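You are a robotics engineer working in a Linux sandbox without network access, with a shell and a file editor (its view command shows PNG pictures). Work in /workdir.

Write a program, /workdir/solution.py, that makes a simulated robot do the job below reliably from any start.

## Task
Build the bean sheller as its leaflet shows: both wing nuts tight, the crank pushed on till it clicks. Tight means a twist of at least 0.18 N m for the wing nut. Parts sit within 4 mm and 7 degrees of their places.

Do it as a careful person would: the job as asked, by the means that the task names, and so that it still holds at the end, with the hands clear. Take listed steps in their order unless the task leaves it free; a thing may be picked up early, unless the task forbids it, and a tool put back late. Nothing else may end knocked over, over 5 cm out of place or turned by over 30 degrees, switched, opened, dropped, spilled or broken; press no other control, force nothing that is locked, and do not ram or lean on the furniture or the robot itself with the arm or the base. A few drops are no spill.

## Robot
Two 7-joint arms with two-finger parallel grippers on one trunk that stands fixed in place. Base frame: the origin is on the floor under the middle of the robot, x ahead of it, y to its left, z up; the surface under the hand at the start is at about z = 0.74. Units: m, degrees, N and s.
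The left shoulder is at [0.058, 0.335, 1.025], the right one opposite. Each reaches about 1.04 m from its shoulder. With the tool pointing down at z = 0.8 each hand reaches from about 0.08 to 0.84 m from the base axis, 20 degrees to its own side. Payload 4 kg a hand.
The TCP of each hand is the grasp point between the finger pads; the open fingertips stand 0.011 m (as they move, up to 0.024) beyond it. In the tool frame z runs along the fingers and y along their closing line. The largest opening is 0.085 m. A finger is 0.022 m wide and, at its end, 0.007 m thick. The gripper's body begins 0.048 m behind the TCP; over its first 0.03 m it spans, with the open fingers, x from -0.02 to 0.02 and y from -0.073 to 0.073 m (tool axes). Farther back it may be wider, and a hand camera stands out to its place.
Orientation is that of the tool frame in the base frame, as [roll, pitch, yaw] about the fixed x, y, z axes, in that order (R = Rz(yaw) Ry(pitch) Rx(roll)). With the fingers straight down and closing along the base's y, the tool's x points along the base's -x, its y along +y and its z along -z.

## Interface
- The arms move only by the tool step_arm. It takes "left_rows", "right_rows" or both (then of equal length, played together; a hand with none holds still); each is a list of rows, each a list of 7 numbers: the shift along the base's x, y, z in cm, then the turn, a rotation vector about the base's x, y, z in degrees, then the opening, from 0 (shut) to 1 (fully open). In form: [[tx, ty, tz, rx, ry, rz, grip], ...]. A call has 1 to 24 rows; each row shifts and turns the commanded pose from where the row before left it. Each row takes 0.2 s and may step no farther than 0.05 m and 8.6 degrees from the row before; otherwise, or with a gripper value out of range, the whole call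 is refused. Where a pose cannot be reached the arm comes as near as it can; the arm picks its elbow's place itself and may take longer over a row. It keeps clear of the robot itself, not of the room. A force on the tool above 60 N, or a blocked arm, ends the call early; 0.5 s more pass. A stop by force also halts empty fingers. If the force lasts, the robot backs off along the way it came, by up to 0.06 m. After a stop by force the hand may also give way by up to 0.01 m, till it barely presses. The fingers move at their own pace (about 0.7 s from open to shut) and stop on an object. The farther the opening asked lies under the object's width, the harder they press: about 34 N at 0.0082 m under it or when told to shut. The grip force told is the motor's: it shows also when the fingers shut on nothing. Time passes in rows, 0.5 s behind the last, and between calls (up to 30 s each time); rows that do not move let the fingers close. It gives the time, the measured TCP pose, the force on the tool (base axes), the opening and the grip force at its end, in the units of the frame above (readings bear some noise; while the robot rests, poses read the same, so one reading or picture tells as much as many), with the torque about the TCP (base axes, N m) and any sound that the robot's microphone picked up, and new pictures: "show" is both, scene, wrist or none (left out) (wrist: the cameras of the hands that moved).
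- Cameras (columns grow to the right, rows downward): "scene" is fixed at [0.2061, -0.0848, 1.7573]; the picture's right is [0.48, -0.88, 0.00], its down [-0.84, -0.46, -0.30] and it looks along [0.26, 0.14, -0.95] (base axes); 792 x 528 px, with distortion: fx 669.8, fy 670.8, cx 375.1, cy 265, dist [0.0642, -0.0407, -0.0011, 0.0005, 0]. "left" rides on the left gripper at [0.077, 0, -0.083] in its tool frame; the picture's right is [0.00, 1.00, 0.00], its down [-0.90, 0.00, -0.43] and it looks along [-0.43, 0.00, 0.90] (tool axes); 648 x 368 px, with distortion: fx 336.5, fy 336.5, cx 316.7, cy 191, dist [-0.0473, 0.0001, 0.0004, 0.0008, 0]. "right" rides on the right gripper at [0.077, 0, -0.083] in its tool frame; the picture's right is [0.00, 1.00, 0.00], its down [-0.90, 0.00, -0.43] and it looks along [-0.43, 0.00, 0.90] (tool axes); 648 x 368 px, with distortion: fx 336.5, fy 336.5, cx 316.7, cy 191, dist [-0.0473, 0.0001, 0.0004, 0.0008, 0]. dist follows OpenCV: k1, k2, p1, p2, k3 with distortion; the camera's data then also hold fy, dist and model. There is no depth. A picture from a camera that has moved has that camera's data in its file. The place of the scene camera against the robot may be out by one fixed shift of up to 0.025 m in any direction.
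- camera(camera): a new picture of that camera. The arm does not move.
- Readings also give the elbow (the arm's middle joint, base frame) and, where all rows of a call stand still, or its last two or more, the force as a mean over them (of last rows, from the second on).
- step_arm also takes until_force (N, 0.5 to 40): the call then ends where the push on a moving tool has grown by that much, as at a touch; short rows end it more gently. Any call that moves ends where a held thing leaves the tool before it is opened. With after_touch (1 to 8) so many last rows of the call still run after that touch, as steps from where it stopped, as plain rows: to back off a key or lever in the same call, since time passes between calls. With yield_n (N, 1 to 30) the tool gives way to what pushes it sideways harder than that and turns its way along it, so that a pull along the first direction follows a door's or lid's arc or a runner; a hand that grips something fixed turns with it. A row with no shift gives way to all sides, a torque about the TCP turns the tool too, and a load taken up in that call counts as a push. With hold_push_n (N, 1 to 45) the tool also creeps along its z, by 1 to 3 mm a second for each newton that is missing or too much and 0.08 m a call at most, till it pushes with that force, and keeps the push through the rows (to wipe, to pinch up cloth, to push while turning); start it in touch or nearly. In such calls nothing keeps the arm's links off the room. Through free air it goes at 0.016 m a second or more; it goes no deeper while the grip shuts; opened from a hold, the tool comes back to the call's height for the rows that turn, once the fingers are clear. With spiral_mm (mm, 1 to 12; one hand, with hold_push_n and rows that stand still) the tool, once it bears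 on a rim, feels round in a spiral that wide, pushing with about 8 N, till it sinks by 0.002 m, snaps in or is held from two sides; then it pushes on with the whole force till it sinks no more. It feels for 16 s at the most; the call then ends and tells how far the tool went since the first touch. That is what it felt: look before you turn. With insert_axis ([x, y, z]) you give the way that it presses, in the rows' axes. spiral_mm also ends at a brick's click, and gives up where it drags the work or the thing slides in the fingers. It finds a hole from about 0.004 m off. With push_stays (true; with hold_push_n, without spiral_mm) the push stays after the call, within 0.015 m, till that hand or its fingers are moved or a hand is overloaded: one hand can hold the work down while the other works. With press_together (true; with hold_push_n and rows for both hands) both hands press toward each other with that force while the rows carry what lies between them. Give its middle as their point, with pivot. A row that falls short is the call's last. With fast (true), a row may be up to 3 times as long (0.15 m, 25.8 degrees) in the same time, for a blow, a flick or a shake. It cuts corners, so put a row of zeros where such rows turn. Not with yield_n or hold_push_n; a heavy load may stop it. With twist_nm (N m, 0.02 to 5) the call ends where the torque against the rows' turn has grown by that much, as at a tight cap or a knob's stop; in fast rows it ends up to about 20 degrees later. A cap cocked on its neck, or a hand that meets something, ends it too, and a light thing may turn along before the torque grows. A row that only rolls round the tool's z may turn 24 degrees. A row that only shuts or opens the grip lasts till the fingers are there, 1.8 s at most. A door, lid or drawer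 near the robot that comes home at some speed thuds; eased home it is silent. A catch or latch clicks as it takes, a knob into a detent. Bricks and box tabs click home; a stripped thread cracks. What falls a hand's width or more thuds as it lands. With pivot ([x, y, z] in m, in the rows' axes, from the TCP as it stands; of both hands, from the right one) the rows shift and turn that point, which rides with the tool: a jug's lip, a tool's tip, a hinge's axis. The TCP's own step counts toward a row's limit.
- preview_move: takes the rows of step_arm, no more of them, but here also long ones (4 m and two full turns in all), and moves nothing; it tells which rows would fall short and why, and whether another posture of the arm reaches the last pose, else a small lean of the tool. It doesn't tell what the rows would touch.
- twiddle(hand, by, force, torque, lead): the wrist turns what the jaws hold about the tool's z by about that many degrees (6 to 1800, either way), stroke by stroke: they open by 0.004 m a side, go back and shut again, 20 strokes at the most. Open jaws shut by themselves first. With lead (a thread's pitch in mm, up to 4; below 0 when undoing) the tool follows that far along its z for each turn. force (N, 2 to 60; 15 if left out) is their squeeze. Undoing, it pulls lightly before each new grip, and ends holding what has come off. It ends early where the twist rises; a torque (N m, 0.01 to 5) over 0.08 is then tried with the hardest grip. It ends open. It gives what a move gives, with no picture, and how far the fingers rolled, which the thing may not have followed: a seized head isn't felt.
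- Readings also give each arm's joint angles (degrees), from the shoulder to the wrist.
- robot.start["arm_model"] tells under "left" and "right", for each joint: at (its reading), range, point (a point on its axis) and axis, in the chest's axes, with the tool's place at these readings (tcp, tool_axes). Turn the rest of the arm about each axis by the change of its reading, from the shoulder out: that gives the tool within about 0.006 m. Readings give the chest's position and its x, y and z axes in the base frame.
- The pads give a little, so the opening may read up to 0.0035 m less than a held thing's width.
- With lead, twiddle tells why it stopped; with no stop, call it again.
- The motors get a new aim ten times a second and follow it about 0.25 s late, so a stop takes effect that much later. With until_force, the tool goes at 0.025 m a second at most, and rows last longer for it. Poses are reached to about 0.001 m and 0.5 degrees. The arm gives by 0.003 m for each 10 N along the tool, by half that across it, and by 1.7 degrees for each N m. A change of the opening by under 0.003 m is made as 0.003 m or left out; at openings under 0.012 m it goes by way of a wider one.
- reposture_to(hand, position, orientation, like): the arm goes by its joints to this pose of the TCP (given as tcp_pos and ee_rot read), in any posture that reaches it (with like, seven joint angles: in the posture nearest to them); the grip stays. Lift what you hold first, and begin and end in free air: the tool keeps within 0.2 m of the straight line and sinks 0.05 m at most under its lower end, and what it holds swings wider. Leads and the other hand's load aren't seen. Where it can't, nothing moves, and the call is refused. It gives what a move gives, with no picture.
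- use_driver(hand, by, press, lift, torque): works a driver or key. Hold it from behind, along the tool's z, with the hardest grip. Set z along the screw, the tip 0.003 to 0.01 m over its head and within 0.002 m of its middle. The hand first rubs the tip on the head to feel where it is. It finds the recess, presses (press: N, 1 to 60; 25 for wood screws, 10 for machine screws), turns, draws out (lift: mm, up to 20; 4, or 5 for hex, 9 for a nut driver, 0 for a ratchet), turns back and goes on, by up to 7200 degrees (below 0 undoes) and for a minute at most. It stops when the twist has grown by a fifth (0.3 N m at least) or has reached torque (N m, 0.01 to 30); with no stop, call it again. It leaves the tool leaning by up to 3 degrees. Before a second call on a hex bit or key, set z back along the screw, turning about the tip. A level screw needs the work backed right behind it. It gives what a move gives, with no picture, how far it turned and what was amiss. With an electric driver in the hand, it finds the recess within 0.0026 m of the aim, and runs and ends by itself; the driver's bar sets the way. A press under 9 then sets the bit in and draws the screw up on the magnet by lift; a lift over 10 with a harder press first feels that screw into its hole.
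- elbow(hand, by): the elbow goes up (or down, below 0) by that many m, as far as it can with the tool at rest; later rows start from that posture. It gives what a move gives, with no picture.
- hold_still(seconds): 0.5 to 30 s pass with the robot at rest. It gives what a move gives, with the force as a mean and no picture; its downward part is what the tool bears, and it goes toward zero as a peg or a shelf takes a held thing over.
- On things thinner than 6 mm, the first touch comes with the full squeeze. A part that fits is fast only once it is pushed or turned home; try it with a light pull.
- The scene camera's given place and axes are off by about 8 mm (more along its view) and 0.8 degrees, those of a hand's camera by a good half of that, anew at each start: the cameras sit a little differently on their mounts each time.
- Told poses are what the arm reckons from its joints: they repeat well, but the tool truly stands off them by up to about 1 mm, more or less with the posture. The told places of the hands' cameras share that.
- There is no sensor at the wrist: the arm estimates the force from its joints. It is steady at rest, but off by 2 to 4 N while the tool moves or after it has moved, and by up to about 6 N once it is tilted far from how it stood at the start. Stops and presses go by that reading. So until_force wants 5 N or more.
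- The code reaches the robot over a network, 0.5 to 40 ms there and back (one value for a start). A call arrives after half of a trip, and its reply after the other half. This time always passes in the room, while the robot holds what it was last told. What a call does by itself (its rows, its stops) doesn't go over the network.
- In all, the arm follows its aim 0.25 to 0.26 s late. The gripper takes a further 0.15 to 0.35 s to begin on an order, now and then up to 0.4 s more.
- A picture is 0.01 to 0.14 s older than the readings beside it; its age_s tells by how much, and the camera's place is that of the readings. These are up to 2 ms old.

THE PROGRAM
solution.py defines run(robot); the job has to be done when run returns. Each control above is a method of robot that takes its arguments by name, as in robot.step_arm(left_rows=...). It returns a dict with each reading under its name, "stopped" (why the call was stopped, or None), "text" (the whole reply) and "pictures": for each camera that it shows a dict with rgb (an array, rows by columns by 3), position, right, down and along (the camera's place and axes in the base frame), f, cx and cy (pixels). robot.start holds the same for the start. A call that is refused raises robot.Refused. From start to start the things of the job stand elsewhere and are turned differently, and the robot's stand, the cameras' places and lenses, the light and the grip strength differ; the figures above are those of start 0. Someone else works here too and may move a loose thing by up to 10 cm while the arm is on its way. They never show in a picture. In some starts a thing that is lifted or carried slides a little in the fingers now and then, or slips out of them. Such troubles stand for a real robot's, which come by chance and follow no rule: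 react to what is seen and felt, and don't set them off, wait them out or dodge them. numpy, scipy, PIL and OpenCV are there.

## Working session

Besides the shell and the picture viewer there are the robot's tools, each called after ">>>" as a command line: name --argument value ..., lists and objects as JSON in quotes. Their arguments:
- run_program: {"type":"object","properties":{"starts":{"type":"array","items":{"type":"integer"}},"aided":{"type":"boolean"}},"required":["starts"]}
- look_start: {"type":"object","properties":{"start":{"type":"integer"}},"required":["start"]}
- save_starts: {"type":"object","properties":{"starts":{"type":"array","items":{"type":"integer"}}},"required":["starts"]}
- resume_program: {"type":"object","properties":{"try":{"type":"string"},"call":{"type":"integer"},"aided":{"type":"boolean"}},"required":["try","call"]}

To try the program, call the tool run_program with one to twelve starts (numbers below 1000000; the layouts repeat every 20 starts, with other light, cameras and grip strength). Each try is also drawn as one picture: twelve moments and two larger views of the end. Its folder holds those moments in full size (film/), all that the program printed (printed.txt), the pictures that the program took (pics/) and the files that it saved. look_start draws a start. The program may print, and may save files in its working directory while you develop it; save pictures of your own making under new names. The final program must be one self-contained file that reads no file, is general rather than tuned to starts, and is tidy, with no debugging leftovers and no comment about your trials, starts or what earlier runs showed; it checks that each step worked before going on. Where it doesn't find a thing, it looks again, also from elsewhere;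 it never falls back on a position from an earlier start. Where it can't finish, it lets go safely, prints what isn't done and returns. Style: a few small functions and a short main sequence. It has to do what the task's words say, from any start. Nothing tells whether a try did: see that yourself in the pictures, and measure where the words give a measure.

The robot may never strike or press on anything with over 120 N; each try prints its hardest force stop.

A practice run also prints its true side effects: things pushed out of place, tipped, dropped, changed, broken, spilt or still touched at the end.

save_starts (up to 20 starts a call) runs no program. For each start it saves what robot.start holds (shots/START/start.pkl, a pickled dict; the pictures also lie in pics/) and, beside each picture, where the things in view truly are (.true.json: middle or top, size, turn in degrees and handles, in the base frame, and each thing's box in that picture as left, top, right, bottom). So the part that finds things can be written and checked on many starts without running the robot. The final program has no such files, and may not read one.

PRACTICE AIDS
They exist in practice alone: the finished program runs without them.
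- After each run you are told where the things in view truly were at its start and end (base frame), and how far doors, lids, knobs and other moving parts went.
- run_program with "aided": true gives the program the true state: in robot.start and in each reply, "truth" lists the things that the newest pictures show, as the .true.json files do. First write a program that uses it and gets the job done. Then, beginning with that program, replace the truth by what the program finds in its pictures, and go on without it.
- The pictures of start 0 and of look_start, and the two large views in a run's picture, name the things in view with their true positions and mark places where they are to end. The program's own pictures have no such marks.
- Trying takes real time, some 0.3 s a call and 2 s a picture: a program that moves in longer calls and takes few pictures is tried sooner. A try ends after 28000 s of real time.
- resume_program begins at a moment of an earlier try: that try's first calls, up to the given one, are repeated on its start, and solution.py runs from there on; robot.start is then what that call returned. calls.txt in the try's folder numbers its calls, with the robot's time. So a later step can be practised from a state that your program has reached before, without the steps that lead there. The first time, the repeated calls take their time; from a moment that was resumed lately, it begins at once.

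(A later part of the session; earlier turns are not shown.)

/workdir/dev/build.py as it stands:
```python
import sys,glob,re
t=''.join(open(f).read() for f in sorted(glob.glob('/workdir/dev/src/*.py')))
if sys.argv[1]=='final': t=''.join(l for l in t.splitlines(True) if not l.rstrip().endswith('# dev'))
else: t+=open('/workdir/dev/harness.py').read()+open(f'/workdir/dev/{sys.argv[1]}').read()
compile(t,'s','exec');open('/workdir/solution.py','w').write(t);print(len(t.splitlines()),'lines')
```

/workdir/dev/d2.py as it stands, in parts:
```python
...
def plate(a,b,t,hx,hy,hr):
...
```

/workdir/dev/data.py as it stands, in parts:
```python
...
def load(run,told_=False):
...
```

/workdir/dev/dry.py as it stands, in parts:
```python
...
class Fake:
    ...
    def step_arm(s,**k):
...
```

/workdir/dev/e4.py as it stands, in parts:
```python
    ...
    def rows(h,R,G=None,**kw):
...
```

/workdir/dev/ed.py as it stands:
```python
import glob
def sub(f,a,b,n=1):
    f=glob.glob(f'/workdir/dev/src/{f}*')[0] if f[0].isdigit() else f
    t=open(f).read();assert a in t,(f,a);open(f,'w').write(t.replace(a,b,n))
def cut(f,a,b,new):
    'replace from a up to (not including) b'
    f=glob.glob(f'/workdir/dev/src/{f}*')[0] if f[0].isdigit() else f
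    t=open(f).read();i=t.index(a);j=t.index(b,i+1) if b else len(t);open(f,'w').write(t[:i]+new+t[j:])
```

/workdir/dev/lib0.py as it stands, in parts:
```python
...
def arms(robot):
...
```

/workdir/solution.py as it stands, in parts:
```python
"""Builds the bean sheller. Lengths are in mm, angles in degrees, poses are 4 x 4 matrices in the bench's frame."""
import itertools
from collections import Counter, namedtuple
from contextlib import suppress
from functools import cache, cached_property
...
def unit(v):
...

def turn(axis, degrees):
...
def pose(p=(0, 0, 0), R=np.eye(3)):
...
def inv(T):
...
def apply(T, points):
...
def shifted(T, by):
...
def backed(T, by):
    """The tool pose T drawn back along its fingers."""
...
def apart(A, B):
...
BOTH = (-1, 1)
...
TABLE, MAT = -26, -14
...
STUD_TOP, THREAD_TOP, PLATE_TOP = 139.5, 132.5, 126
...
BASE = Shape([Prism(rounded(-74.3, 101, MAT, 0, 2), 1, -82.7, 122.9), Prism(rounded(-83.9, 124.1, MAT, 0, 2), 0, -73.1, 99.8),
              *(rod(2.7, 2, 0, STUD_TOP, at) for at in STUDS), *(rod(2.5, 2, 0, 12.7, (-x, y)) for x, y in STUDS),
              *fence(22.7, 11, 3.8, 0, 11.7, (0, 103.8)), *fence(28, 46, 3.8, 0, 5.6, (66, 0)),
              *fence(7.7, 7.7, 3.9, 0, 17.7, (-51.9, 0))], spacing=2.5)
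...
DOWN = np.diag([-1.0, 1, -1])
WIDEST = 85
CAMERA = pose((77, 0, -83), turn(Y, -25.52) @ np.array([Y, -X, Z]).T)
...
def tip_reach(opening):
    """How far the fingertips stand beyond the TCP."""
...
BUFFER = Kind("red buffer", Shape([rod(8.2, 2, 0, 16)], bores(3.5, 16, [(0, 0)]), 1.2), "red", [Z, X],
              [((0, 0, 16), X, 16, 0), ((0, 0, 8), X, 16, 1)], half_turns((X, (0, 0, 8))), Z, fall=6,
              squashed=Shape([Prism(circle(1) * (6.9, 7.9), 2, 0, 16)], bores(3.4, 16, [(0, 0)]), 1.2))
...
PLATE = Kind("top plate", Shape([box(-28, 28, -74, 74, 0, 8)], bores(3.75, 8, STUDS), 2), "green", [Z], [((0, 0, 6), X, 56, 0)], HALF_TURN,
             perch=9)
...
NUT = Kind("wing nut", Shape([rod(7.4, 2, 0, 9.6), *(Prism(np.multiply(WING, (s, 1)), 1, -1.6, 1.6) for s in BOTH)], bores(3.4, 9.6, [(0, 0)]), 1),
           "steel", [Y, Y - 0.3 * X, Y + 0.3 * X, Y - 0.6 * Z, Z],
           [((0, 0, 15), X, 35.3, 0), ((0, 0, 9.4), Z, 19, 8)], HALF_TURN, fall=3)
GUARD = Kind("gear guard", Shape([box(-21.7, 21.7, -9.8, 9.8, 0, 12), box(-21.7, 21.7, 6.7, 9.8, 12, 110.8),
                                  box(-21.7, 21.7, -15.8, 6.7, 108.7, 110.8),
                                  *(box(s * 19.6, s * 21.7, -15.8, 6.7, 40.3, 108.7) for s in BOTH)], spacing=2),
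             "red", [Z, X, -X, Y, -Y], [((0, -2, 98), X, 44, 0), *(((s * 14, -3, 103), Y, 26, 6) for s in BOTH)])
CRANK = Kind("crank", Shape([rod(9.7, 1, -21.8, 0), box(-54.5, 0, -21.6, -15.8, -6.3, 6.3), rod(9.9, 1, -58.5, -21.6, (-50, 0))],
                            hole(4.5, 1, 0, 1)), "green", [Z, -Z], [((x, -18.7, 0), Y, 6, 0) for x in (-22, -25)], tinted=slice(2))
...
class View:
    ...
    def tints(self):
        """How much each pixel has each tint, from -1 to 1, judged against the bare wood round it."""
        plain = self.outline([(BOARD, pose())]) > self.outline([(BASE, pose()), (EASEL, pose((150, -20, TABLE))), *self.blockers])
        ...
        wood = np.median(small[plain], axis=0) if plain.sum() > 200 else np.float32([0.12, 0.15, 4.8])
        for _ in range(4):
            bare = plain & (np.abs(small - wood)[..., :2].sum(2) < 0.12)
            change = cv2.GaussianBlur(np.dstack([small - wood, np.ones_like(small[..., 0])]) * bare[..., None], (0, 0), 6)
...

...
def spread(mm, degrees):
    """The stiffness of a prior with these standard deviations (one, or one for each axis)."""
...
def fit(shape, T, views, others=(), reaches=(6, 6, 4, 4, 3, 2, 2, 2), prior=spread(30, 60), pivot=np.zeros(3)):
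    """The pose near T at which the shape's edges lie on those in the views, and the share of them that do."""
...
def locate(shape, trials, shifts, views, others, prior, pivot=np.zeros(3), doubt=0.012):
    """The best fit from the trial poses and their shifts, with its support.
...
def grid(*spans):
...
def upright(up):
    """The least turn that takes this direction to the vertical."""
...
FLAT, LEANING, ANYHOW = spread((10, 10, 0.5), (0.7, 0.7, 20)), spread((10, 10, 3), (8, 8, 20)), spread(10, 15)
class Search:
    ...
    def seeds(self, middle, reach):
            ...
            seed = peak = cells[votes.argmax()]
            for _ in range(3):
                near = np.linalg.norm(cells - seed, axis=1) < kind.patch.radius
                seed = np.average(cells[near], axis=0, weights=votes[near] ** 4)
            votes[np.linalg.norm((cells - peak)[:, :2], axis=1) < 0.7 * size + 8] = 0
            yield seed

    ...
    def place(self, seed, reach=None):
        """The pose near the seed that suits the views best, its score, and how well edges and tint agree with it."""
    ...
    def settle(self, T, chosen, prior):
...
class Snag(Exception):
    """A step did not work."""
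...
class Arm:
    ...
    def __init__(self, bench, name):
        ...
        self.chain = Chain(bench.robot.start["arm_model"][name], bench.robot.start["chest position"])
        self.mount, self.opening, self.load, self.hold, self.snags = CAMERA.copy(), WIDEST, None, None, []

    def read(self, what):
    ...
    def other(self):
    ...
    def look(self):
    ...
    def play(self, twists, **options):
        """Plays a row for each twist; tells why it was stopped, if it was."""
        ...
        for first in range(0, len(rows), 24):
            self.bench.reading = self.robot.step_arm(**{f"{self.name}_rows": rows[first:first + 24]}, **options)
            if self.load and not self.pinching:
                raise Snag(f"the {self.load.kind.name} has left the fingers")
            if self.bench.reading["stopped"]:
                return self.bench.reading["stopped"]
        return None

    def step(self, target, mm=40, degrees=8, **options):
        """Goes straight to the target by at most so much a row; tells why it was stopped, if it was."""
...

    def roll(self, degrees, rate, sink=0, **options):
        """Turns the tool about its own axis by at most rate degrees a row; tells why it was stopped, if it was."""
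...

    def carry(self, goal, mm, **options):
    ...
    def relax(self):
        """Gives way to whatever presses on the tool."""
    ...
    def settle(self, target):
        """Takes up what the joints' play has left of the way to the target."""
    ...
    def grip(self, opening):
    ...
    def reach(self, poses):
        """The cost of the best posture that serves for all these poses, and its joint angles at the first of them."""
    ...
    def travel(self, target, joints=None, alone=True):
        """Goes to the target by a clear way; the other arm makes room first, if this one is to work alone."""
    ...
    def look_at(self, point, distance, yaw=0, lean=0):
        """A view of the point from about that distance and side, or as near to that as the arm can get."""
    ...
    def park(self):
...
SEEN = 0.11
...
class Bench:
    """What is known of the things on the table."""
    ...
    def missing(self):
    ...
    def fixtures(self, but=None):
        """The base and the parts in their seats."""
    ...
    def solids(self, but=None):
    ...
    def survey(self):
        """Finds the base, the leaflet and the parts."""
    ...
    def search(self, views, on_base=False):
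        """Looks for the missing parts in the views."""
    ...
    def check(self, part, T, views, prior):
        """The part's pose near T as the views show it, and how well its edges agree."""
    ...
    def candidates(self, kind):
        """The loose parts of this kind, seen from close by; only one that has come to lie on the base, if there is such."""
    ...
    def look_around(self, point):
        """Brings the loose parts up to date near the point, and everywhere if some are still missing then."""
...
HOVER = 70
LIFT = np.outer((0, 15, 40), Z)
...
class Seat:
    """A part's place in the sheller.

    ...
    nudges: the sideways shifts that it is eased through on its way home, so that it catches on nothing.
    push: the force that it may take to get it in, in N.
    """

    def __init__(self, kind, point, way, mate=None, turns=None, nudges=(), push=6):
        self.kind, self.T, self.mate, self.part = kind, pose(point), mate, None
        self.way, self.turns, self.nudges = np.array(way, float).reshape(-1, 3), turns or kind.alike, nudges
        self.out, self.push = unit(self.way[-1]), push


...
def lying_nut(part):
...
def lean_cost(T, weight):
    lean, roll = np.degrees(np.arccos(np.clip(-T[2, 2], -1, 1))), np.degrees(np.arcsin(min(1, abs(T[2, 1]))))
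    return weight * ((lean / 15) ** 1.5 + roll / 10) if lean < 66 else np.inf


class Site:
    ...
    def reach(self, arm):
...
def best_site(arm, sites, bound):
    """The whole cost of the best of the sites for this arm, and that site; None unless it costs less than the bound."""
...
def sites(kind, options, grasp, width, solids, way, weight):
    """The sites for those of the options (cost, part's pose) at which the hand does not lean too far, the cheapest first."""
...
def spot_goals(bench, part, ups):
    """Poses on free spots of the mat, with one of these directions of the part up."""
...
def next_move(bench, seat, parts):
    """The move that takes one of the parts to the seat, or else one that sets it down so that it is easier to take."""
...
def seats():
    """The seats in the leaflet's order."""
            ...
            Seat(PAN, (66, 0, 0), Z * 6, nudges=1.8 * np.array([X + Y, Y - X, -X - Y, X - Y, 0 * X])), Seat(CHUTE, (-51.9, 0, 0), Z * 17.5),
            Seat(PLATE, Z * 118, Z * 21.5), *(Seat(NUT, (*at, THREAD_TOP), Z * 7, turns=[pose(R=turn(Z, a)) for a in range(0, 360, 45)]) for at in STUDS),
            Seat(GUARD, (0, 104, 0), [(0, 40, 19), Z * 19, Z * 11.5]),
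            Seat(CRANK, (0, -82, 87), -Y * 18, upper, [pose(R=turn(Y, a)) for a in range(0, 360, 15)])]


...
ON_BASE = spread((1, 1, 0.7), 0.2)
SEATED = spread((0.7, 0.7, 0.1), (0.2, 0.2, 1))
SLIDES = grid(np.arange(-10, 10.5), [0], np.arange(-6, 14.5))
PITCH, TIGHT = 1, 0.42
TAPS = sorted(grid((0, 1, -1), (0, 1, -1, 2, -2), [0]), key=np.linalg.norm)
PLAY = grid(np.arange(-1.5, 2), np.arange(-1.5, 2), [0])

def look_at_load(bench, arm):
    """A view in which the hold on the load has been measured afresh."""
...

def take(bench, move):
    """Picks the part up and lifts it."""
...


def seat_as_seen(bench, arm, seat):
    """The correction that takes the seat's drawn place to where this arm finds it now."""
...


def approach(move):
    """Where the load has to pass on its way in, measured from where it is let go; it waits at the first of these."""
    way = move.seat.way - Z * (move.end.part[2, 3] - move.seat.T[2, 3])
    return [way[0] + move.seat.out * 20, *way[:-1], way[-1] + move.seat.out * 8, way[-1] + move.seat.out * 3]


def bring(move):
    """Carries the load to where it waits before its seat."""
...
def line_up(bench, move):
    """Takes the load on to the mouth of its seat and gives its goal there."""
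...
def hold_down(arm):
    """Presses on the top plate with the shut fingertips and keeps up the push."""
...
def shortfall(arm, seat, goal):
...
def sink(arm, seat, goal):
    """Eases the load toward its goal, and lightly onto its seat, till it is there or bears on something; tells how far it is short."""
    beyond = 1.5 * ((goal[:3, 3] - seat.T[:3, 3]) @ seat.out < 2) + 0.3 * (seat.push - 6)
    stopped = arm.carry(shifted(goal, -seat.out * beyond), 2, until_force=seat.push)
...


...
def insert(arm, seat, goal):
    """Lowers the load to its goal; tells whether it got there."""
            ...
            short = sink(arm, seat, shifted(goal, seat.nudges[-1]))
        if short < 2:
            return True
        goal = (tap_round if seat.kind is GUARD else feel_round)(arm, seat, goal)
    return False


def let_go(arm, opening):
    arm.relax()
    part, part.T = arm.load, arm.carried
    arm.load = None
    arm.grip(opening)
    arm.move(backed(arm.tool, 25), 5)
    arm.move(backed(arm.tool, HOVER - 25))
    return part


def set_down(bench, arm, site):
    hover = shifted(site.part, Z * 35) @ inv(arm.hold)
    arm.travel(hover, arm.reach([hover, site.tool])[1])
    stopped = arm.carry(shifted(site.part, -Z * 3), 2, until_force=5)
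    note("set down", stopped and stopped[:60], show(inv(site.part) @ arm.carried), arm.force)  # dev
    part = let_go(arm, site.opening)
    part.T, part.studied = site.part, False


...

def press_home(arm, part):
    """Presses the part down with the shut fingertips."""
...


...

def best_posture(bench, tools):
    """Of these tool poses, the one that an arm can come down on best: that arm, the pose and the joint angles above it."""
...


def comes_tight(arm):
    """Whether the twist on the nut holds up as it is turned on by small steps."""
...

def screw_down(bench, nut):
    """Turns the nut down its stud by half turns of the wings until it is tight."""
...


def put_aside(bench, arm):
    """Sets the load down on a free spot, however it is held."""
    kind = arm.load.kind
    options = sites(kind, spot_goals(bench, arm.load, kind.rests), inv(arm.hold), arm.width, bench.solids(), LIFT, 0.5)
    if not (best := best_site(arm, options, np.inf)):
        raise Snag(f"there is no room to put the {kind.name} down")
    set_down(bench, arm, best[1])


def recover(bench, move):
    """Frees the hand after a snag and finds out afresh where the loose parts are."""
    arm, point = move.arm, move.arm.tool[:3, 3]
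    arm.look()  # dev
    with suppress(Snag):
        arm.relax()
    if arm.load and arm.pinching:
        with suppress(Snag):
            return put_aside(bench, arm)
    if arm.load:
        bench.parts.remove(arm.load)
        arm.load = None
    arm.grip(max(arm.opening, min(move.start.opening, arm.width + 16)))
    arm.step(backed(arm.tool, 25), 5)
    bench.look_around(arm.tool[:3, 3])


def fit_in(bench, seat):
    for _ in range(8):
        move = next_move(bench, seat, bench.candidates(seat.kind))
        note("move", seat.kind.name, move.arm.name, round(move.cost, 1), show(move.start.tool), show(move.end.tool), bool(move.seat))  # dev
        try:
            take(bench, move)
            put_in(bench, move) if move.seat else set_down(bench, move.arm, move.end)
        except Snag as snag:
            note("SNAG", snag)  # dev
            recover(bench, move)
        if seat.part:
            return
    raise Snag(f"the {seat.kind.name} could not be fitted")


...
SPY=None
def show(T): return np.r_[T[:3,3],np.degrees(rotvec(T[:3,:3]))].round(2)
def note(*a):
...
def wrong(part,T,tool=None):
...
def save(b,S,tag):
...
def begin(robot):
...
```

```bash
cd /workdir/runs; sed -n 30,46p 012_start6/log.txt | cut -c1-200; echo; sed -n 155,205p 012_start0/log.txt | cut -c1-200; echo; sed -n 158,170p 012_start22/log.txt | cut -c1-200; echo; cat 017_start36/log.txt | head -8 | cut -c1-220; cat 018_start36/log.txt | head -12 | cut -c1-220; echo; cat 016_start36/log.txt | cut -c1-200 | head -70
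```

```text
[65 221s] sink None [-0.04 -0.14 -1.57  0.04 -0.06  0.26] [-2.9 -0.5 -4.2]
[71 228s] seated [-0.07  0.17 -0.6  -0.18  0.01  0.59] 0.51 -0.57 TRUE [0. 1. 0.] tilt 0 vs 0
[72 228s] == saved 0 side frame
[72 228s] move side frame left 2.4 [ 70.38 190.45  95.43 127.44 127.11   0.05] [   0.    -62.    110.04  127.28 -127.28    0.  ] True
[75 232s] before grasp [  -0.8    -0.93   -0.41   -0.05    0.01 -359.79] 0.4 TRUE [0.3 0.4 1. ] tilt 0 vs 0
[82 241s] gripped 60.1 34.3 [-2.9 -2.9 -1.2] [-0.78 -0.26 -0.49  0.05  0.   -0.09]
[84 243s] in hand [ 0.09  0.08 15.74  0.07 -0.06 -0.11] 0.48 60.1 TRUE [ 0.9 -0.3 -1.5] tilt 0 vs 0
[84 243s] SNAG no clear way for the left hand
[89 261s] set down stopped in row 20 (left hand): the force on the tool changed [ 0.54 -0.89 -0.8  -0.25 -0.07  0.07] [-2.  -2.3 -3.6]
[93 265s] lies [ 0.4  -1.66 -0.63  0.08  0.21 -0.24] 0.38 TRUE [ 0.4 -0.3  0.6] tilt 0 vs 0
[93 265s] move side frame left 1.5 [-159.2   -31.82   95.42  126.95 -127.49   -0.32] [   0.    -62.    110.04  127.28 -127.28    0.  ] True
[96 267s] before grasp [ 0.33  0.04 -0.41 -0.1  -0.16  0.11] 0.39 TRUE [ 0.2 -0.4  1. ] tilt 0 vs 0
[103 276s] gripped 60.1 34.3 [-1.6 -0.8 -2.2] [-0.05  0.32  0.45 -0.05 -0.1  -0.09]
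[105 278s] in hand [-0.36  0.07  0.42  0.11  0.12  0.32] 0.49 60.1 TRUE [ 0.8  0.1 -1.9] tilt 0 vs 0
[108 283s] in hand [-0.02  0.01  0.01 -0.05  0.12  0.02] 0.52 60.1 TRUE [ 0.1  0.2 -1.1] tilt 0 vs 0
[108 283s] base seen [ 0.19 -0.26  0.09 -0.05  0.01 -0.07] 0.52
[115 293s] sink stopped in row 13 (left hand): the force on the tool changed [  0.13  -0.1  123.84   0.2   -0.15   0.1 ] [-0.2 -2.4 -3.8]

[420 848s] sink None [-0.19 -0.41 -2.68 -0.1   0.17 -0.06] [ 0.39 -4.2   2.2 ]
[426 857s] seated [ 0.93 -0.07  2.65 -0.55 -2.36 -0.06] 0.49 3.0 TRUE [1. 0. 3.] tilt 1 vs 0
[427 858s] == saved 10 red buffer
[427 858s] move red buffer right 8.3 [ 135.36 -269.87   11.51  179.98   -0.      0.44] [   0.    -62.    143.77    0.   -180.      0.  ] True
[430 866s] before grasp [-0.48  0.28  0.06  0.15  0.21 -0.16] 0.49 TRUE [ 0.9 -0.4  0.2] tilt 0 vs 0
[437 876s] gripped 6.8 0.1 [-0.2 -0.4  1.9] [-0.12 -0.28 -1.68  0.01  0.14  0.12]
[437 876s] SNAG the red buffer is not between the fingers
[448 921s] move red buffer right 8.2 [ 135.03 -269.57   11.57  179.93   -0.25    0.08] [   0.    -62.    143.77    0.   -180.      0.  ] True
[451 933s] before grasp [-0.21 -0.17  0.05  0.11  0.17  0.91] 0.47 TRUE [ 1.1 -0.2  0.1] tilt 0 vs 0
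[458 942s] gripped 6.5 0.0 [ 0.19 -2.1   1.3 ] [ 1.08 -0.61 -1.83  0.04  0.32  0.03]
[458 942s] SNAG the red buffer is not between the fingers
[469 987s] move red buffer right 8.1 [ 133.91 -269.72   11.08   -1.1   165.12   -0.  ] [ -1.03 -62.   143.22  -0.   165.     0.  ] True
[472 994s] before grasp [ 0.2   0.69 -0.01  0.13 -0.01 -2.08] 0.41 TRUE [0.9 0.1 0.2] tilt 0 vs 0
[479 1003s] gripped 14.4 24.0 [-0.9 -1.5  0.1] [-0.76  0.68 -0.7  -0.15 -0.14  0.44]
[481 1005s] in hand [-0.44  0.02  0.21  0.22 -1.   -0.06] 0.46 14.4 TRUE [-0.4  0.2 -0.5] tilt 0 vs 1
[485 1009s] in hand [ 0.01  0.03  0.02  0.19 -0.56 -0.03] 0.43 14.4 TRUE [ 0.3 -0.1 -0.3] tilt 1 vs 1
[485 1009s] base seen [-0.38 -0.26  0.58 -0.2   0.08 -0.03] 0.49
[485 1009s] mate seen [ 0.58 -0.13 -0.   -0.01  0.01  0.03] 0.52
[493 1018s] sink None [-0.23  0.34  2.84  0.04  0.22 -0.09] [-1.1 -1.2  2.9]
[495 1035s] spiral [-2.23 -0.58 -2.64  0.43 -0.27 -0.41] [-0.52 -6.21  9.7 ]
[496 1036s] sink stopped in row 3 (right hand): the force on the tool changed [ 0.26  0.5  -2.46  0.14 -0.07 -0.06] [ 0.1 -1.   0.1]
[503 1057s] seated [ 0.63  0.38  3.13  0.23 -0.08 -0.01] 0.46 3.16 TRUE [0. 1. 4.] tilt 3 vs 0
[504 1058s] == saved 11 red buffer
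[504 1058s] move pod pan right 4.4 [-176.87   19.28   18.78 -176.38   33.81    0.59] [  89.9     0.     33.25  127.28 -127.28    0.  ] True
[507 1064s] before grasp [ 0.06  0.92 -0.78  1.32 -1.38 -0.82] 0.24 TRUE [ 1.4 -1.3  1.4] tilt 0 vs 2
[514 1073s] gripped 2.9 29.3 [-0.91 -2.1   0.9 ] [-0.18 -0.41 -0.5  -0.67 -0.06 -0.12]
[516 1075s] in hand [ 0.26  0.14 -0.41  0.11 -0.24  0.13] 0.29 2.9 TRUE [ 1.1  0.8 -1.1] tilt 2 vs 2
[517 1076s] SNAG the pod pan has left the fingers
[530 1113s] found pod pan [-170.86   26.35  -14.79    0.53   -0.26   78.68] [0.24 0.75]
[530 1113s] move pod pan left 4.6 [-165.78   51.05   18.68 -178.61   17.71    0.28] [  89.9     0.     33.25  127.28 -127.28    0.  ] True
[533 1122s] before grasp [ 0.07  0.3  -0.29  0.68 -0.73 -1.36] 0.26 TRUE [ 0.8 -0.3  1.1] tilt 0 vs 1
[540 1131s] gripped 2.9 29.1 [0.31 1.9  6.6 ] [-0.05 -0.26 -0.73 -0.31  0.16 -0.07]
[542 1133s] in hand [-0.47  0.07 -0.13  0.46 -1.    0.39] 0.36 2.9 TRUE [ 2.1 -0.3 -0.7] tilt 1 vs 2
[546 1143s] in hand [-0.1  -0.25  3.76 -0.42 -0.05 -0.35] 0.4 2.9 TRUE [ 0.8 -0.9 -1.2] tilt 1 vs 0
[546 1143s] base seen [-0.38 -0.14  0.63 -0.06  0.02  0.09] 0.52
[553 1150s] sink stopped in row 6 (left hand): the force on the tool changed  [-0.06 -0.17  4.24  0.12  0.48  0.15] [-0.49  2.2   3.6 ]
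[554 1152s] nudge False [-0.32  2.12  3.82  0.02 -0.02  0.26] [ 0.3 -1.5  5.4]
[555 1154s] nudge False [ 0.07  0.45  2.89  0.42 -0.32 -0.33] [-0.89  3.    5.5 ]
[556 1155s] nudge False [ 0.81  0.1   2.2  -0.08  0.38  0.15] [-1.39  4.    6.3 ]
[557 1156s] sink None [ 1.23 -0.06  0.08  0.22 -0.12  0.06] [0.31 3.9  8.3 ]
[566 1175s] seated [ 0.42 -0.25  1.91  0.09  2.25  0.26] 0.34 3.05 TRUE [ 0.6 -1.   3. ] tilt 7 vs 0
[567 1176s] == saved 12 pod pan
[567 1176s] move feed chute left 0.8 [160.82 392.01  41.84 148.08 101.05   2.15] [-51.9    0.    67.97 180.     0.     0.  ] True
[572 1185s] before grasp [ 0.05 -0.5  -0.9   0.07  0.32  0.98] 0.36 TRUE [-0.4  0.3  0.5] tilt 0 vs 1
[579 1195s] gripped 56.4 33.4 [-0.4  0.8  1.4] [-0.01  0.06 -0.43 -0.32  0.29 -0.29]
[580 1197s] SNAG the feed chute has left the fingers
[592 1226s] found feed chute [165.24 394.02 -26.44   1.02  -0.1   70.68] [0.36 0.98]
[592 1226s] move feed chute left 0.5 [ 165.81  393.03   41.52 -104.06  146.75    1.5 ] [-51.9    0.    67.97   0.   180.     0.  ] True
[595 1231s] before grasp [ 0.48 -0.38 -0.39 -0.36 -0.45 -0.22] 0.33 TRUE [-0.1 -0.2  1.3] tilt 0 vs 1
[602 1241s] gripped 56.0 33.2 [0.31 2.5  0.9 ] [-0.05  0.21 -0.24  0.17  0.48 -0.14]
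[604 1242s] in hand [-0.89 -0.13  0.96 -0.19 -0.52 -0.26] 0.44 56.0 TRUE [ 1.   0.2 -1.4] tilt 0 vs 1

[421 867s] seated [ 0.96  0.96  2.83  0.15 -1.99 -0.27] 0.49 3.12 TRUE [1. 1. 4.] tilt 2 vs 0
[422 868s] == saved 10 red buffer
[422 868s] move red buffer right 6.9 [  79.1  -345.52   20.82  173.78  -46.56    0.32] [   0.    -62.    141.27    0.   -180.      0.  ] True
[425 878s] before grasp [0.27 0.34 0.07 0.27 0.13 1.54] 0.49 TRUE [-0.5 -0.7  0.4] tilt 0 vs 0
[432 887s] gripped 7.2 0.1 [ 1.6 -1.1  0.4] [-0.85  0.08 -0.41  0.04 -0.33  0.23]
[432 887s] SNAG the red buffer is not between the fingers
[443 934s] gone red buffer
[443 934s] found red buffer [  74.08 -268.12  -14.52    0.3     0.21 -180.  ] [0.49 0.91]
[443 934s] move red buffer right 6.2 [  73.96 -268.2    20.75 -173.79  -46.57   -0.35] [   0.    -62.    141.27    0.   -180.      0.  ] True
[446 944s] before grasp [-0.05 -0.32  0.05  0.08  0.16  1.93] 0.5 TRUE [-0.  -0.6  0.5] tilt 0 vs 0
[453 954s] gripped 13.7 36.3 [ 0.7 -2.3 -0.5] [-0.01 -0.52  0.26  0.2  -0.06 -0.08]
[455 956s] in hand [ 0.38  0.16 -0.01 -0.02 -2.1  -0.04] 0.42 13.7 TRUE [ 0.4 -0.2 -0.3] tilt 1 vs 2
[459 965s] in hand [-0.57 -0.15 -0.13  0.52  1.75  0.01] 0.44 13.7 TRUE [ 0.8 -0.3 -0.4] tilt 2 vs 2

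[578 1149s] restored /workdir/runs/012_start36/state_0578.pkl
[578 1149s] move wing nut right 15.7 [-111.73 -378.22    9.34  124.92  -78.46   51.94] [  20.     45.09  158.04 -100.84  100.84   41.77] True
[582 1186s] before grasp [ 0.69  0.52 -0.03  0.39 -2.37  2.4 ] 0.04 TRUE [1.6 1.3 0.6] tilt 90 vs 90
[582 1186s] SNAG the wing nut is not where it was
[593 1236s] move wing nut right 15.5 [-111.73 -378.22    9.34   73.77  117.45  -30.73] [  3.09  62.   158.04 166.3   -0.    68.88] True
[596 1271s] before grasp [1.65 1.19 0.01 5.98 4.14 4.22] 0.07 TRUE [1.1 1.  0.5] tilt 90 vs 90
[596 1271s] SNAG the wing nut is not where it was
[607 1312s] move wing nut right 15.5 [-111.73 -378.22    9.34   73.77  117.45  -30.73] [  3.09  62.   158.04 166.3   -0.    68.88] True
[578 1149s] restored /workdir/runs/012_start36/state_0578.pkl
[583 1168s] studied wing nut 91.11 [0.11 0.05] 239.8 [0.28 0.23] [ 4.93 16.3   0.64] TRUE [ 0.4  0.3 -0.5] tilt 90 vs 90
[587 1192s] studied wing nut 98.34 [0.1  0.16] 266.89 [0.3  0.29] [-6.95 15.14 -0.79] TRUE [ 0.1  0.1 -0.5] tilt 90 vs 90
[587 1192s] move wing nut right 17.9 [-106.61 -370.88    6.12  105.86  -73.05   59.58] [  6.36  60.56 161.9   18.45 149.68   4.72] True
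[592 1240s] before grasp [ 0.27  1.14 -0.1   0.03 -0.56  0.5 ] 0.3 TRUE [-0.1 -1.  -0.4] tilt 90 vs 90
[599 1250s] gripped 28.1 6.4 [ 8.82 10.08 14.2 ] [ 1.16 -6.66 -3.93  0.66 -0.34  0.44]
[599 1250s] SNAG the wing nut is not between the fingers
[614 1305s] gone wing nut
[614 1305s] found wing nut [ -92.23 -399.82   -6.71  -17.59 -118.07 -118.23] [0.29 0.52]
[618 1333s] studied wing nut 244.23 [0.27 0.34] 244.06 [0.27 0.34] [-0.08 -0.08 -0.97] TRUE [ 0.3  0.2 -0. ] tilt 90 vs 90
[618 1333s] move wing nut left 18.6 [ -96.89 -371.08    6.61   96.38  -90.15   57.18] [ 17.95  76.31 161.16  80.5  130.9  -30.96] True
[624 1390s] before grasp [ 0.82  0.29 -0.01  0.29  0.14  0.08] 0.28 TRUE [-0.5 -0.1 -0. ] tilt 90 vs 90

[756 1539s] restored /workdir/runs/015_start36/state_0756.pkl
[757 1540s] more None 2.9 -0.09 4.0 39.0 [] False
[758 1541s] more None 5.7 -0.11 4.0 39.3 [] False
[759 1542s] more None 8.9 -0.04 4.0 39.0 [] False
[760 1543s] more None 11.8 0.02 4.0 39.8 [] False
[761 1544s] more None 14.7 0.11 4.0 39.4 [] False
[762 1545s] more None 17.6 0.19 4.0 39.2 [] False
[763 1546s] more None 20.6 0.14 4.0 39.0 [] False
[764 1547s] more None 23.5 0.13 4.0 39.4 [] False
[765 1548s] more None 26.5 0.22 4.0 39.0 [] False
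[766 1549s] more None 29.4 0.31 4.0 39.5 [] False
[767 1550s] more None 32.3 0.22 4.0 39.0 [] False
[768 1550s] more None 35.2 0.29 4.3 39.6 [] False
[769 1551s] more None 38.4 0.36 4.3 39.3 [] False
[770 1552s] more None 41.2 0.39 4.3 39.5 [] False
[771 1553s] more None 44.1 0.38 4.3 38.8 [] False
[772 1554s] more None 47.2 0.5 4.3 39.5 [] False
[773 1555s] more None 49.9 0.34 4.3 39.2 [] False
[774 1556s] more None 53.0 0.46 4.3 39.5 [] False
[775 1557s] more None 55.8 0.7 4.3 40.0 [] False
[776 1558s] more None 58.7 0.6 4.3 39.3 [] False
[777 1559s] more None 61.7 0.64 4.3 39.2 [] False
[778 1560s] more None 64.4 0.66 4.7 39.7 [] False
[779 1561s] more None 67.7 0.8 5.0 40.3 [] False
[780 1562s] more None 70.6 0.85 5.8 40.6 [] False
[781 1562s] more None 73.4 0.81 6.1 40.9 [] False
[782 1563s] more None 76.4 0.81 6.5 41.3 [] False
[783 1564s] more None 79.4 0.96 6.8 42.3 [] False
[784 1565s] more None 82.5 1.05 7.2 42.8 [] False
[785 1566s] more None 85.5 0.96 7.9 42.9 [] False
[786 1567s] more None 88.3 0.81 8.6 42.7 [] False
[787 1568s] more None 91.5 0.77 9.4 42.4 [] False
[788 1569s] more None 94.3 0.77 10.1 43.1 [] False
[789 1570s] more None 97.5 0.86 10.4 42.1 [] False
[790 1571s] more None 100.4 0.85 10.8 42.2 [] False
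[791 1572s] more None 103.4 0.82 11.5 43.1 [] False
[792 1573s] more None 106.3 0.87 11.9 42.8 [] False
[793 1574s] more None 109.3 0.83 12.2 43.0 [] False
[794 1574s] more None 111.9 1.1 13.0 42.8 [] False
[795 1575s] more None 115.0 1.22 13.7 43.1 [] False
[796 1576s] more None 117.9 1.02 14.0 42.5 [] False
[797 1577s] more None 120.7 1.19 14.4 43.0 [] False
[798 1578s] more None 124.1 1.27 14.8 42.2 [] False
[799 1579s] more None 127.1 1.27 15.1 43.1 [] False
[800 1580s] more None 129.7 1.02 15.5 42.7 [] False
[801 1581s] more None 132.8 1.1 15.8 43.1 [] False
```

```bash
cd /workdir/dev; cp -r src /workdir/dev/src_c6; cat > /tmp/p1.py <<'EOF'
import sys; sys.path.insert(0,'/workdir/dev')
from ed import *
sub('50','''        self.mount, self.opening, self.load, self.hold, self.snags = CAMERA.copy(), WIDEST, None, None, []
''','''        self.mount, self.opening, self.load, self.hold = CAMERA.copy(), WIDEST, None, None
        self.snags, self.clicked = [], False
''')
sub('50','''            self.bench.reading = self.robot.step_arm(**{f"{self.name}_rows": rows[first:first + 24]}, **options)
            if self.load and not self.pinching:
                raise Snag(f"the {self.load.kind.name} has left the fingers")
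            if self.bench.reading["stopped"]:
                return self.bench.reading["stopped"]
''','''            reading = self.bench.reading = self.robot.step_arm(**{f"{self.name}_rows": rows[first:first + 24]}, **options)
            self.clicked |= bool(re.search("heard.*(snap|click)", reading["text"]))
            if self.load and not self.pinching:
                raise Snag(f"the {self.load.kind.name} has left the fingers")
            if reading["stopped"] and (self.load or "left the tool" not in reading["stopped"]):
                return reading["stopped"]
''')
sub('10','import itertools\n','import itertools\nimport re\n')
sub('50','''        for _ in range(3):
            if np.linalg.norm(self.force) > 7:
                self.play([np.r_[self.force * 0.15, 0, 0, 0], np.zeros(6)])
''','''        for _ in range(5):
            if np.linalg.norm(self.force) > 7:
                self.shove(unit(self.force) * min(np.linalg.norm(self.force) * 0.25, 5))
''')
sub('50','''    def roll(self, degrees''','''    def shove(self, by):
        """Shifts the tool's aim, however far the arm has given under a load."""
        self.play([np.r_[by, 0, 0, 0], np.zeros(6)])

    def roll(self, degrees''')
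sub('70','''    push: the force that it may take to get it in, in N.
    """

    def __init__(self, kind, point, way, mate=None, turns=None, nudges=(), push=6):''','''    push: the force that it may take to get it in, in N.   slack: how far short it may stop, for it is pressed home later.
    """

    def __init__(self, kind, point, way, mate=None, turns=None, nudges=(), push=6, slack=2.3):''')
sub('70','''        self.out, self.push = unit(self.way[-1]), push
''','''        self.out, self.push, self.slack = unit(self.way[-1]), push, slack

    def height(self, T):
        """How far a part at T stands out of the seat."""
        return apply(T - self.T, self.kind.shape.centre) @ self.out

    def in_line(self, T):
        return np.linalg.norm(np.cross(T[:3, 3] - self.T[:3, 3], self.out)) < 9
''')
sub('70',"    return weight * ((lean / 15) ** 1.5 + roll / 10) if","    return weight * ((lean / 15) ** 1.5 + roll / 10 + 2 * max(0, -T[2, 0])) if")
sub('70',"Seat(PLATE, Z * 118, Z * 21.5),","Seat(PLATE, Z * 118, Z * 21.5, slack=5),")
sub('70',"for a in range(0, 360, 15)])]","for a in range(0, 360, 15)], slack=8)]")
sub('80',"SLIDES = grid(np.arange(-10, 10.5), [0], np.arange(-6, 14.5))","SLIDES = grid(np.arange(-10, 10.5), [0], np.arange(-6, 20.5))")
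sub('80',"PITCH, TIGHT = 1, 0.42\n","PITCH, TIGHT = 1, 0.42\nHANGING = pose((0, -86.5, 87), turn(Y, -90))\n")
cut('80','def take(bench, move):','def seat_as_seen','''def skimming(arm, tool, site):
    """The tool pose, at the height found by touch at which the shutting fingers just clear the table."""
    arm.step(shifted(tool, -Z * 7), 1, until_force=5)
    arm.relax()
    rise = 0.8 + (tip_reach(site.opening) - tip_reach(site.width)) * tool[2, 2]
    note("skim", arm.tool[2, 3] + rise - tool[2, 3], arm.force)  # dev
    return shifted(tool, Z * (arm.tool[2, 3] + rise - tool[2, 3]))


def take(bench, move):
    """Grips the part."""
    arm, part, site = move.arm, move.part, move.start
    grasp = inv(site.part) @ site.tool
    arm.grip(site.opening)
    arm.travel(backed(site.tool, HOVER), site.reach(arm)[1])
    T, edges = bench.check(part, site.part, [arm.look()], FLAT)
    note("before grasp", show(pose(-site.part[:3, 3]) @ T @ inv(site.part) @ pose(site.part[:3, 3])), edges, wrong(part, T))  # dev
    if edges < SEEN or apart(T @ grasp, site.tool)[0] > 5:
        raise Snag(f"the {part.kind.name} is not where it was")
    part.T, tool = T, T @ grasp
    arm.move(backed(tool, 35))
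    if lying_nut(part) and site.width > 30:
        tool = shifted(site.tool, (tool - site.tool)[:3, 3] * (1, 1, 0))
        arm.move(shifted(tool, Z * 3), 3, until_force=7)
        tool = skimming(arm, tool, site)
    else:
        arm.move(tool, 3, until_force=7)
    arm.settle(tool)
    arm.grip(site.width - 9)
    note("gripped", arm.width, arm.read("grip_force"), arm.force, show(inv(tool) @ arm.tool))  # dev
    if abs(arm.width - site.width + 0.5) > min(3.5, site.width / 2):
        raise Snag(f"the {part.kind.name} is not between the fingers")
    arm.load, arm.hold = part, shifted(inv(tool) @ T, (inv(arm.tool) @ tool)[:3, 3] * (1, 0, 1))


def lift(arm, seat):
    """Frees the load: back along the way into the seat if it is on that way, else straight up."""
    if not seat.in_line(arm.carried):
        return arm.move(shifted(arm.tool, Z * 25), 5)
    length = seat.way[0] @ seat.out
    for by in (seat.out * max(0, length - seat.height(arm.carried)), seat.way[0] + seat.out * (20 - length)):
        arm.move(shifted(arm.tool, by), 4, until_force=15)


''')
sub('80','''    way = move.seat.way - Z * (move.end.part[2, 3] - move.seat.T[2, 3])
''','''    way = move.seat.way - move.seat.out * move.seat.height(move.end.part)
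''')
sub('80',"    beyond = 1.5 * ((goal[:3, 3] - seat.T[:3, 3]) @ seat.out < 2) + 0.3 * (seat.push - 6)","    beyond = 1.5 * (seat.height(goal) < 2) + 0.3 * (seat.push - 6)")
sub('80','''    for _ in range(4):
        if (short := sink''','''    for _ in range(3):
        if (short := sink''')
sub('80','''        if short < 2:
            return True
        goal = (tap_round if seat.kind is GUARD else feel_round)(arm, seat, goal)
    return False
''','''        if short < seat.slack:
            return True
        goal = (tap_round if seat.kind is GUARD else feel_round)(arm, seat, goal)
    return sink(arm, seat, goal) < seat.slack


def push_on(arm, seat, goal):
    """Pushes the crank along its shaft, harder step by step, until it clicks; then draws the roller back to its place."""
    for wanted in range(10, 56, 3):
        if arm.clicked:
            arm.relax()
            return arm.settle(shifted(arm.tool, seat.out * (seat.height(HANGING) - shortfall(arm, seat, goal))))
        arm.shove(-seat.out * np.clip(0.5 * (wanted - arm.force @ seat.out), 0.5, 3))
        note("push", wanted, arm.clicked, show(inv(goal) @ arm.carried), arm.force, arm.other.force)  # dev
    raise Snag("the crank does not click")
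''')
cut('80','def let_go(arm, opening):','def press_home','''def let_go(arm, opening):
    arm.relax()
    arm.load.T, arm.load = arm.carried, None
    arm.grip(opening)
    arm.move(backed(arm.tool, 25), 5)
    arm.move(backed(arm.tool, HOVER - 25))


def set_down(arm, site):
    part, hover = arm.load, shifted(site.part, Z * 35) @ inv(arm.hold)
    arm.travel(hover, arm.reach([hover, site.tool])[1])
    stopped = arm.carry(shifted(site.part, -Z * 3), 2, until_force=5)
    note("set down", stopped and stopped[:60], show(inv(site.part) @ arm.carried), arm.force)  # dev
    let_go(arm, site.opening)
    part.T, part.studied = site.part, False


''')
cut('80','def press_home','def best_posture','''def press_home(arm, top):
    """Presses down on the point with the shut fingertips."""
    tool = pose(top + Z * tip_reach(4), upright(-arm.tool[:3, 2]) @ arm.tool[:3, :3])
    arm.grip(4)
    arm.move(backed(tool, 16))
    stopped = arm.step(backed(tool, -6), 2, until_force=16)
    note("pressed", bool(stopped), show(inv(tool) @ arm.tool), arm.force)  # dev
    arm.move(backed(tool, 45))
    arm.grip(WIDEST)


def put_in(bench, move):
    """Takes the load into its seat and lets go of it."""
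    arm, seat = move.arm, move.seat
    bring(move)
    if seat.kind is CRANK:
        hold_down(arm.other)
    arm.clicked = False
    if not insert(arm, seat, goal := line_up(bench, move)):
        lift(arm, seat)
        if not insert(arm, seat, goal := line_up(bench, move)):
            raise Snag(f"the {seat.kind.name} does not go in")
    if seat.kind is CRANK:
        push_on(arm, seat, goal)
    note("let go", show(inv(goal) @ arm.carried), arm.force)  # dev
    let_go(arm, move.end.opening)
    if seat.kind is BUFFER:
        press_home(arm, goal[:3, 3] + Z * (seat.T[2, 3] + BUFFER.shape.high[2] - goal[2, 3]))


def upsets(seat, T):
    """T, and the poses near it in which a part may have come to rest at its seat."""
    kind, centre = seat.kind, apply(T, seat.kind.shape.centre)
    if kind is NUT:
        return [shifted(T, Z * z) @ pose(R=turn(Z, a)) for z in (0, -3, -6, 3, 6) for a in sorted(range(-90, 90, 10), key=abs)]
    if kind is CRANK:
        return [T @ pose(R=turn(Y, a)) for a in sorted(range(-90, 91, 4), key=abs)]
    tilts = [pose(centre + Z * 2.6, turn(X, s * 3)) @ pose(-centre) @ T for s in BOTH if kind.shape.radius > 50]
    return [shifted(T, Z * z) for z in range(0, kind.fall + 12, 2)] + tilts


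def inspect(bench, arm, part, seat, yaws):
    """The pose in which views from these sides show the part at its seat, or None."""
    shape, others, centre = part.kind.shape, bench.fixtures(part), part.centre
    side, views = np.sign(round(centre[1] / 30) or arm.side), [arm.look()]
    for yaw in yaws:
        with suppress(Snag):
            views.append(arm.look_at(centre, 130 + 1.5 * shape.radius, -yaw * side, -20))
    for view in views:
        view.tool = inv(fit(BASE, pose(), [view], [*others[1:], (shape, part.T)], prior=ON_BASE, pivot=centre)[0]) @ view.tool
    T, seen = locate(shape, upsets(seat, part.T), PLAY, views, others, spread((0.8, 0.8, 2), 2), shape.centre, 0.003)
    note("seated", show(pose(-centre) @ T @ inv(part.T) @ pose(centre)), seen, np.max(apply(T - part.T, shape.corners) @ seat.out), wrong(part, T))  # dev
    return T if seen > 0.22 else None


def confirm(bench, arm, part, seat, expected):
    """Finds out whether a part that has left the hand sits in its seat; if not, it counts as loose wherever it is seen."""
    part.seat = seat.part = None
    for yaws in ((60,), (25, 95)):
        part.T = expected
        if (T := inspect(bench, arm, part, seat, yaws)) is not None:
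            if np.max(apply(T - expected, part.kind.shape.corners) @ seat.out) > seat.slack + part.kind.fall:
                part.T, part.studied = T, True
            else:
                part.seat, seat.part = seat, part
                part.T = pose(np.r_[expected[:2, 3], T[2, 3]], upright(T[:3, 2]) @ T[:3, :3]) if part.kind is NUT else expected
            return
        bench.parts.remove(part)
        bench.look_around(part.centre)
        if part.kind not in bench.missing():
            return
        bench.parts.append(part)
    bench.parts.remove(part)


''')
cut('80','def screw_down','def put_aside','''def screw_down(arm, nut, halfway):
    """Turns the nut down its stud by half turns of the wings until it is tight; halfway is the tool's pose in the middle of each."""
    tool = halfway @ pose(R=turn(Z, -90))
    arm.roll(-90, 22.5)
    for _ in range(24):
        arm.move(tool, 5, until_force=8)
        arm.settle(tool)
        arm.grip(0)
        note("wings", arm.width, arm.force, tool[2, 3] - tip_reach(3))  # dev
        if not 2 < arm.width < 7:
            raise Snag("the wings are not between the fingers")
        turned = 0
        while turned < 175 and arm.roll(180 - turned, 10, PITCH / 2 * (1 - turned / 180), twist_nm=TIGHT):
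            tight, turned = comes_tight(arm), apart(tool, arm.tool)[1]
            note("stopped", tight, turned, show(arm.tool), wrong(nut, nut.T))  # dev
            if tight:
                nut.T = pose(np.r_[nut.T[:2, 3], PLATE_TOP], arm.tool[:3, :3] @ DOWN)
                return
        arm.grip(46)
        arm.roll(-180, 22.5)
        tool = backed(tool, -PITCH / 2 * (tool[2, 3] - tip_reach(3) > PLATE_TOP + 11.2))
    raise Snag("the wing nut does not come tight")


def tighten(bench, seat):
    """Screws the nut tight and looks at it; tells whether it is down on the plate."""
    nut, tight = seat.part, False
    arm, halfway, joints = best_posture(bench, [nut.T @ pose(Z * (11.2 + tip_reach(3)), turn(Z, 90 * s) @ DOWN) for s in BOTH])
    arm.grip(46)
    arm.travel(backed(halfway, 30), joints)
    with suppress(Snag):
        screw_down(arm, nut, halfway)
        tight = True
    arm.grip(46)
    arm.move(backed(arm.tool, HOVER))
    confirm(bench, arm, nut, seat, nut.T)
    return tight and seat.part and nut.T[2, 3] < PLATE_TOP + 3


''')
cut('80','def put_aside',None,'''def put_aside(bench, arm):
    """Sets the load down on a free spot, however it is held."""
    kind = arm.load.kind
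    options = sites(kind, spot_goals(bench, arm.load, kind.rests), inv(arm.hold), arm.width, bench.solids(), LIFT, 0.5)
    if not (best := best_site(arm, options, np.inf)):
        raise Snag(f"there is no room to put the {kind.name} down")
    set_down(arm, best[1])


def free_hand(bench, move, seat):
    """Leaves the hand empty and clear after a snag; tells whether the part has been set down in good order."""
    arm = move.arm
    arm.look()  # dev
    arm.snags.append(move.end.tool if arm.load else move.start.tool)
    with suppress(Snag):
        arm.relax()
        if arm.load and arm.pinching:
            lift(arm, seat)
            put_aside(bench, arm)
            return True
    with suppress(Snag):
        if arm.load and arm.pinching:
            arm.step(shifted(arm.tool, Z * (TABLE - arm.tool[2, 3])), 5, until_force=6)
    if arm.load:
        arm.load.T, arm.load = arm.carried, None
    arm.grip(max(arm.opening, min(move.start.opening, arm.width + 16)))
    arm.step(backed(arm.tool, 25), 5)
    return False


def attempt(bench, seat):
    """Makes one move toward filling the seat, and brings what is known up to date whatever comes of it."""
    move = next_move(bench, seat, bench.candidates(seat.kind))
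    arm, part = move.arm, move.part
    note("move", seat.kind.name, arm.name, round(move.cost, 1), show(move.start.tool), show(move.end.tool), bool(move.seat))  # dev
    try:
        take(bench, move)
        lift(arm, seat)
        look_at_load(bench, arm)
        if not move.seat:
            return set_down(arm, move.end)
        put_in(bench, move)
    except Snag as snag:
        note("SNAG", snag)  # dev
        part.studied, held = False, arm.load
        if free_hand(bench, move, seat):
            return
        if not (move.seat and seat.in_line(part.T)):
            bench.parts = [other for other in bench.parts if other is not held]
            return bench.look_around(part.centre)
    confirm(bench, arm, part, seat, HANGING if seat.kind is CRANK else shifted(move.end.part, -Z * seat.height(move.end.part)))


def fill(bench, seat):
    """Fits a part into the seat for good."""
    for arm in bench.arms:
        arm.snags = []
    for _ in range(10):
        if not seat.part:
            attempt(bench, seat)
        if seat.part and (seat.kind is not NUT or tighten(bench, seat)):
            return
    raise Snag(f"the {seat.kind.name} could not be fitted")


def stand_clear(bench):
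    for arm in bench.arms:
        with suppress(Snag):
            arm.park()
            arm.grip(WIDEST)


def run(robot):
    bench, todo = Bench(robot), seats()
    try:
        bench.survey()
        while todo:
            fill(bench, todo[0])
            todo.pop(0)
        print("The bean sheller is built: both wing nuts are tight and the crank has clicked on.")
    except (Snag, robot.Refused) as snag:
        print(f"Stopped, because {snag}. Not done: {', '.join(seat.kind.name for seat in todo)}.")
    stand_clear(bench)
''')
EOF
python3 /tmp/p1.py; cat > e11.py <<'EOF'
def run(robot):
    b,S=begin(robot)
    try:
        for i,seat in enumerate(S):
            if seat.part and not (seat.kind is NUT and seat.part.T[2,3]>129): continue
            fill(b,seat);b.arms[0].grip(b.arms[0].opening);save(b,S,f'{i} {seat.kind.name}')
        print('DONE')
    except Snag as e: print('snag',e);note('FATAL',e)
    stand_clear(b)
    print('cpu',time.process_time(),'sim',SPY.t,'calls',SPY.n)
EOF
python3 build.py e11.py; python3 -m pyflakes /workdir/solution.py 2>&1 | head
```

```text
1897 lines
python3.13: No module named pyflakes
```

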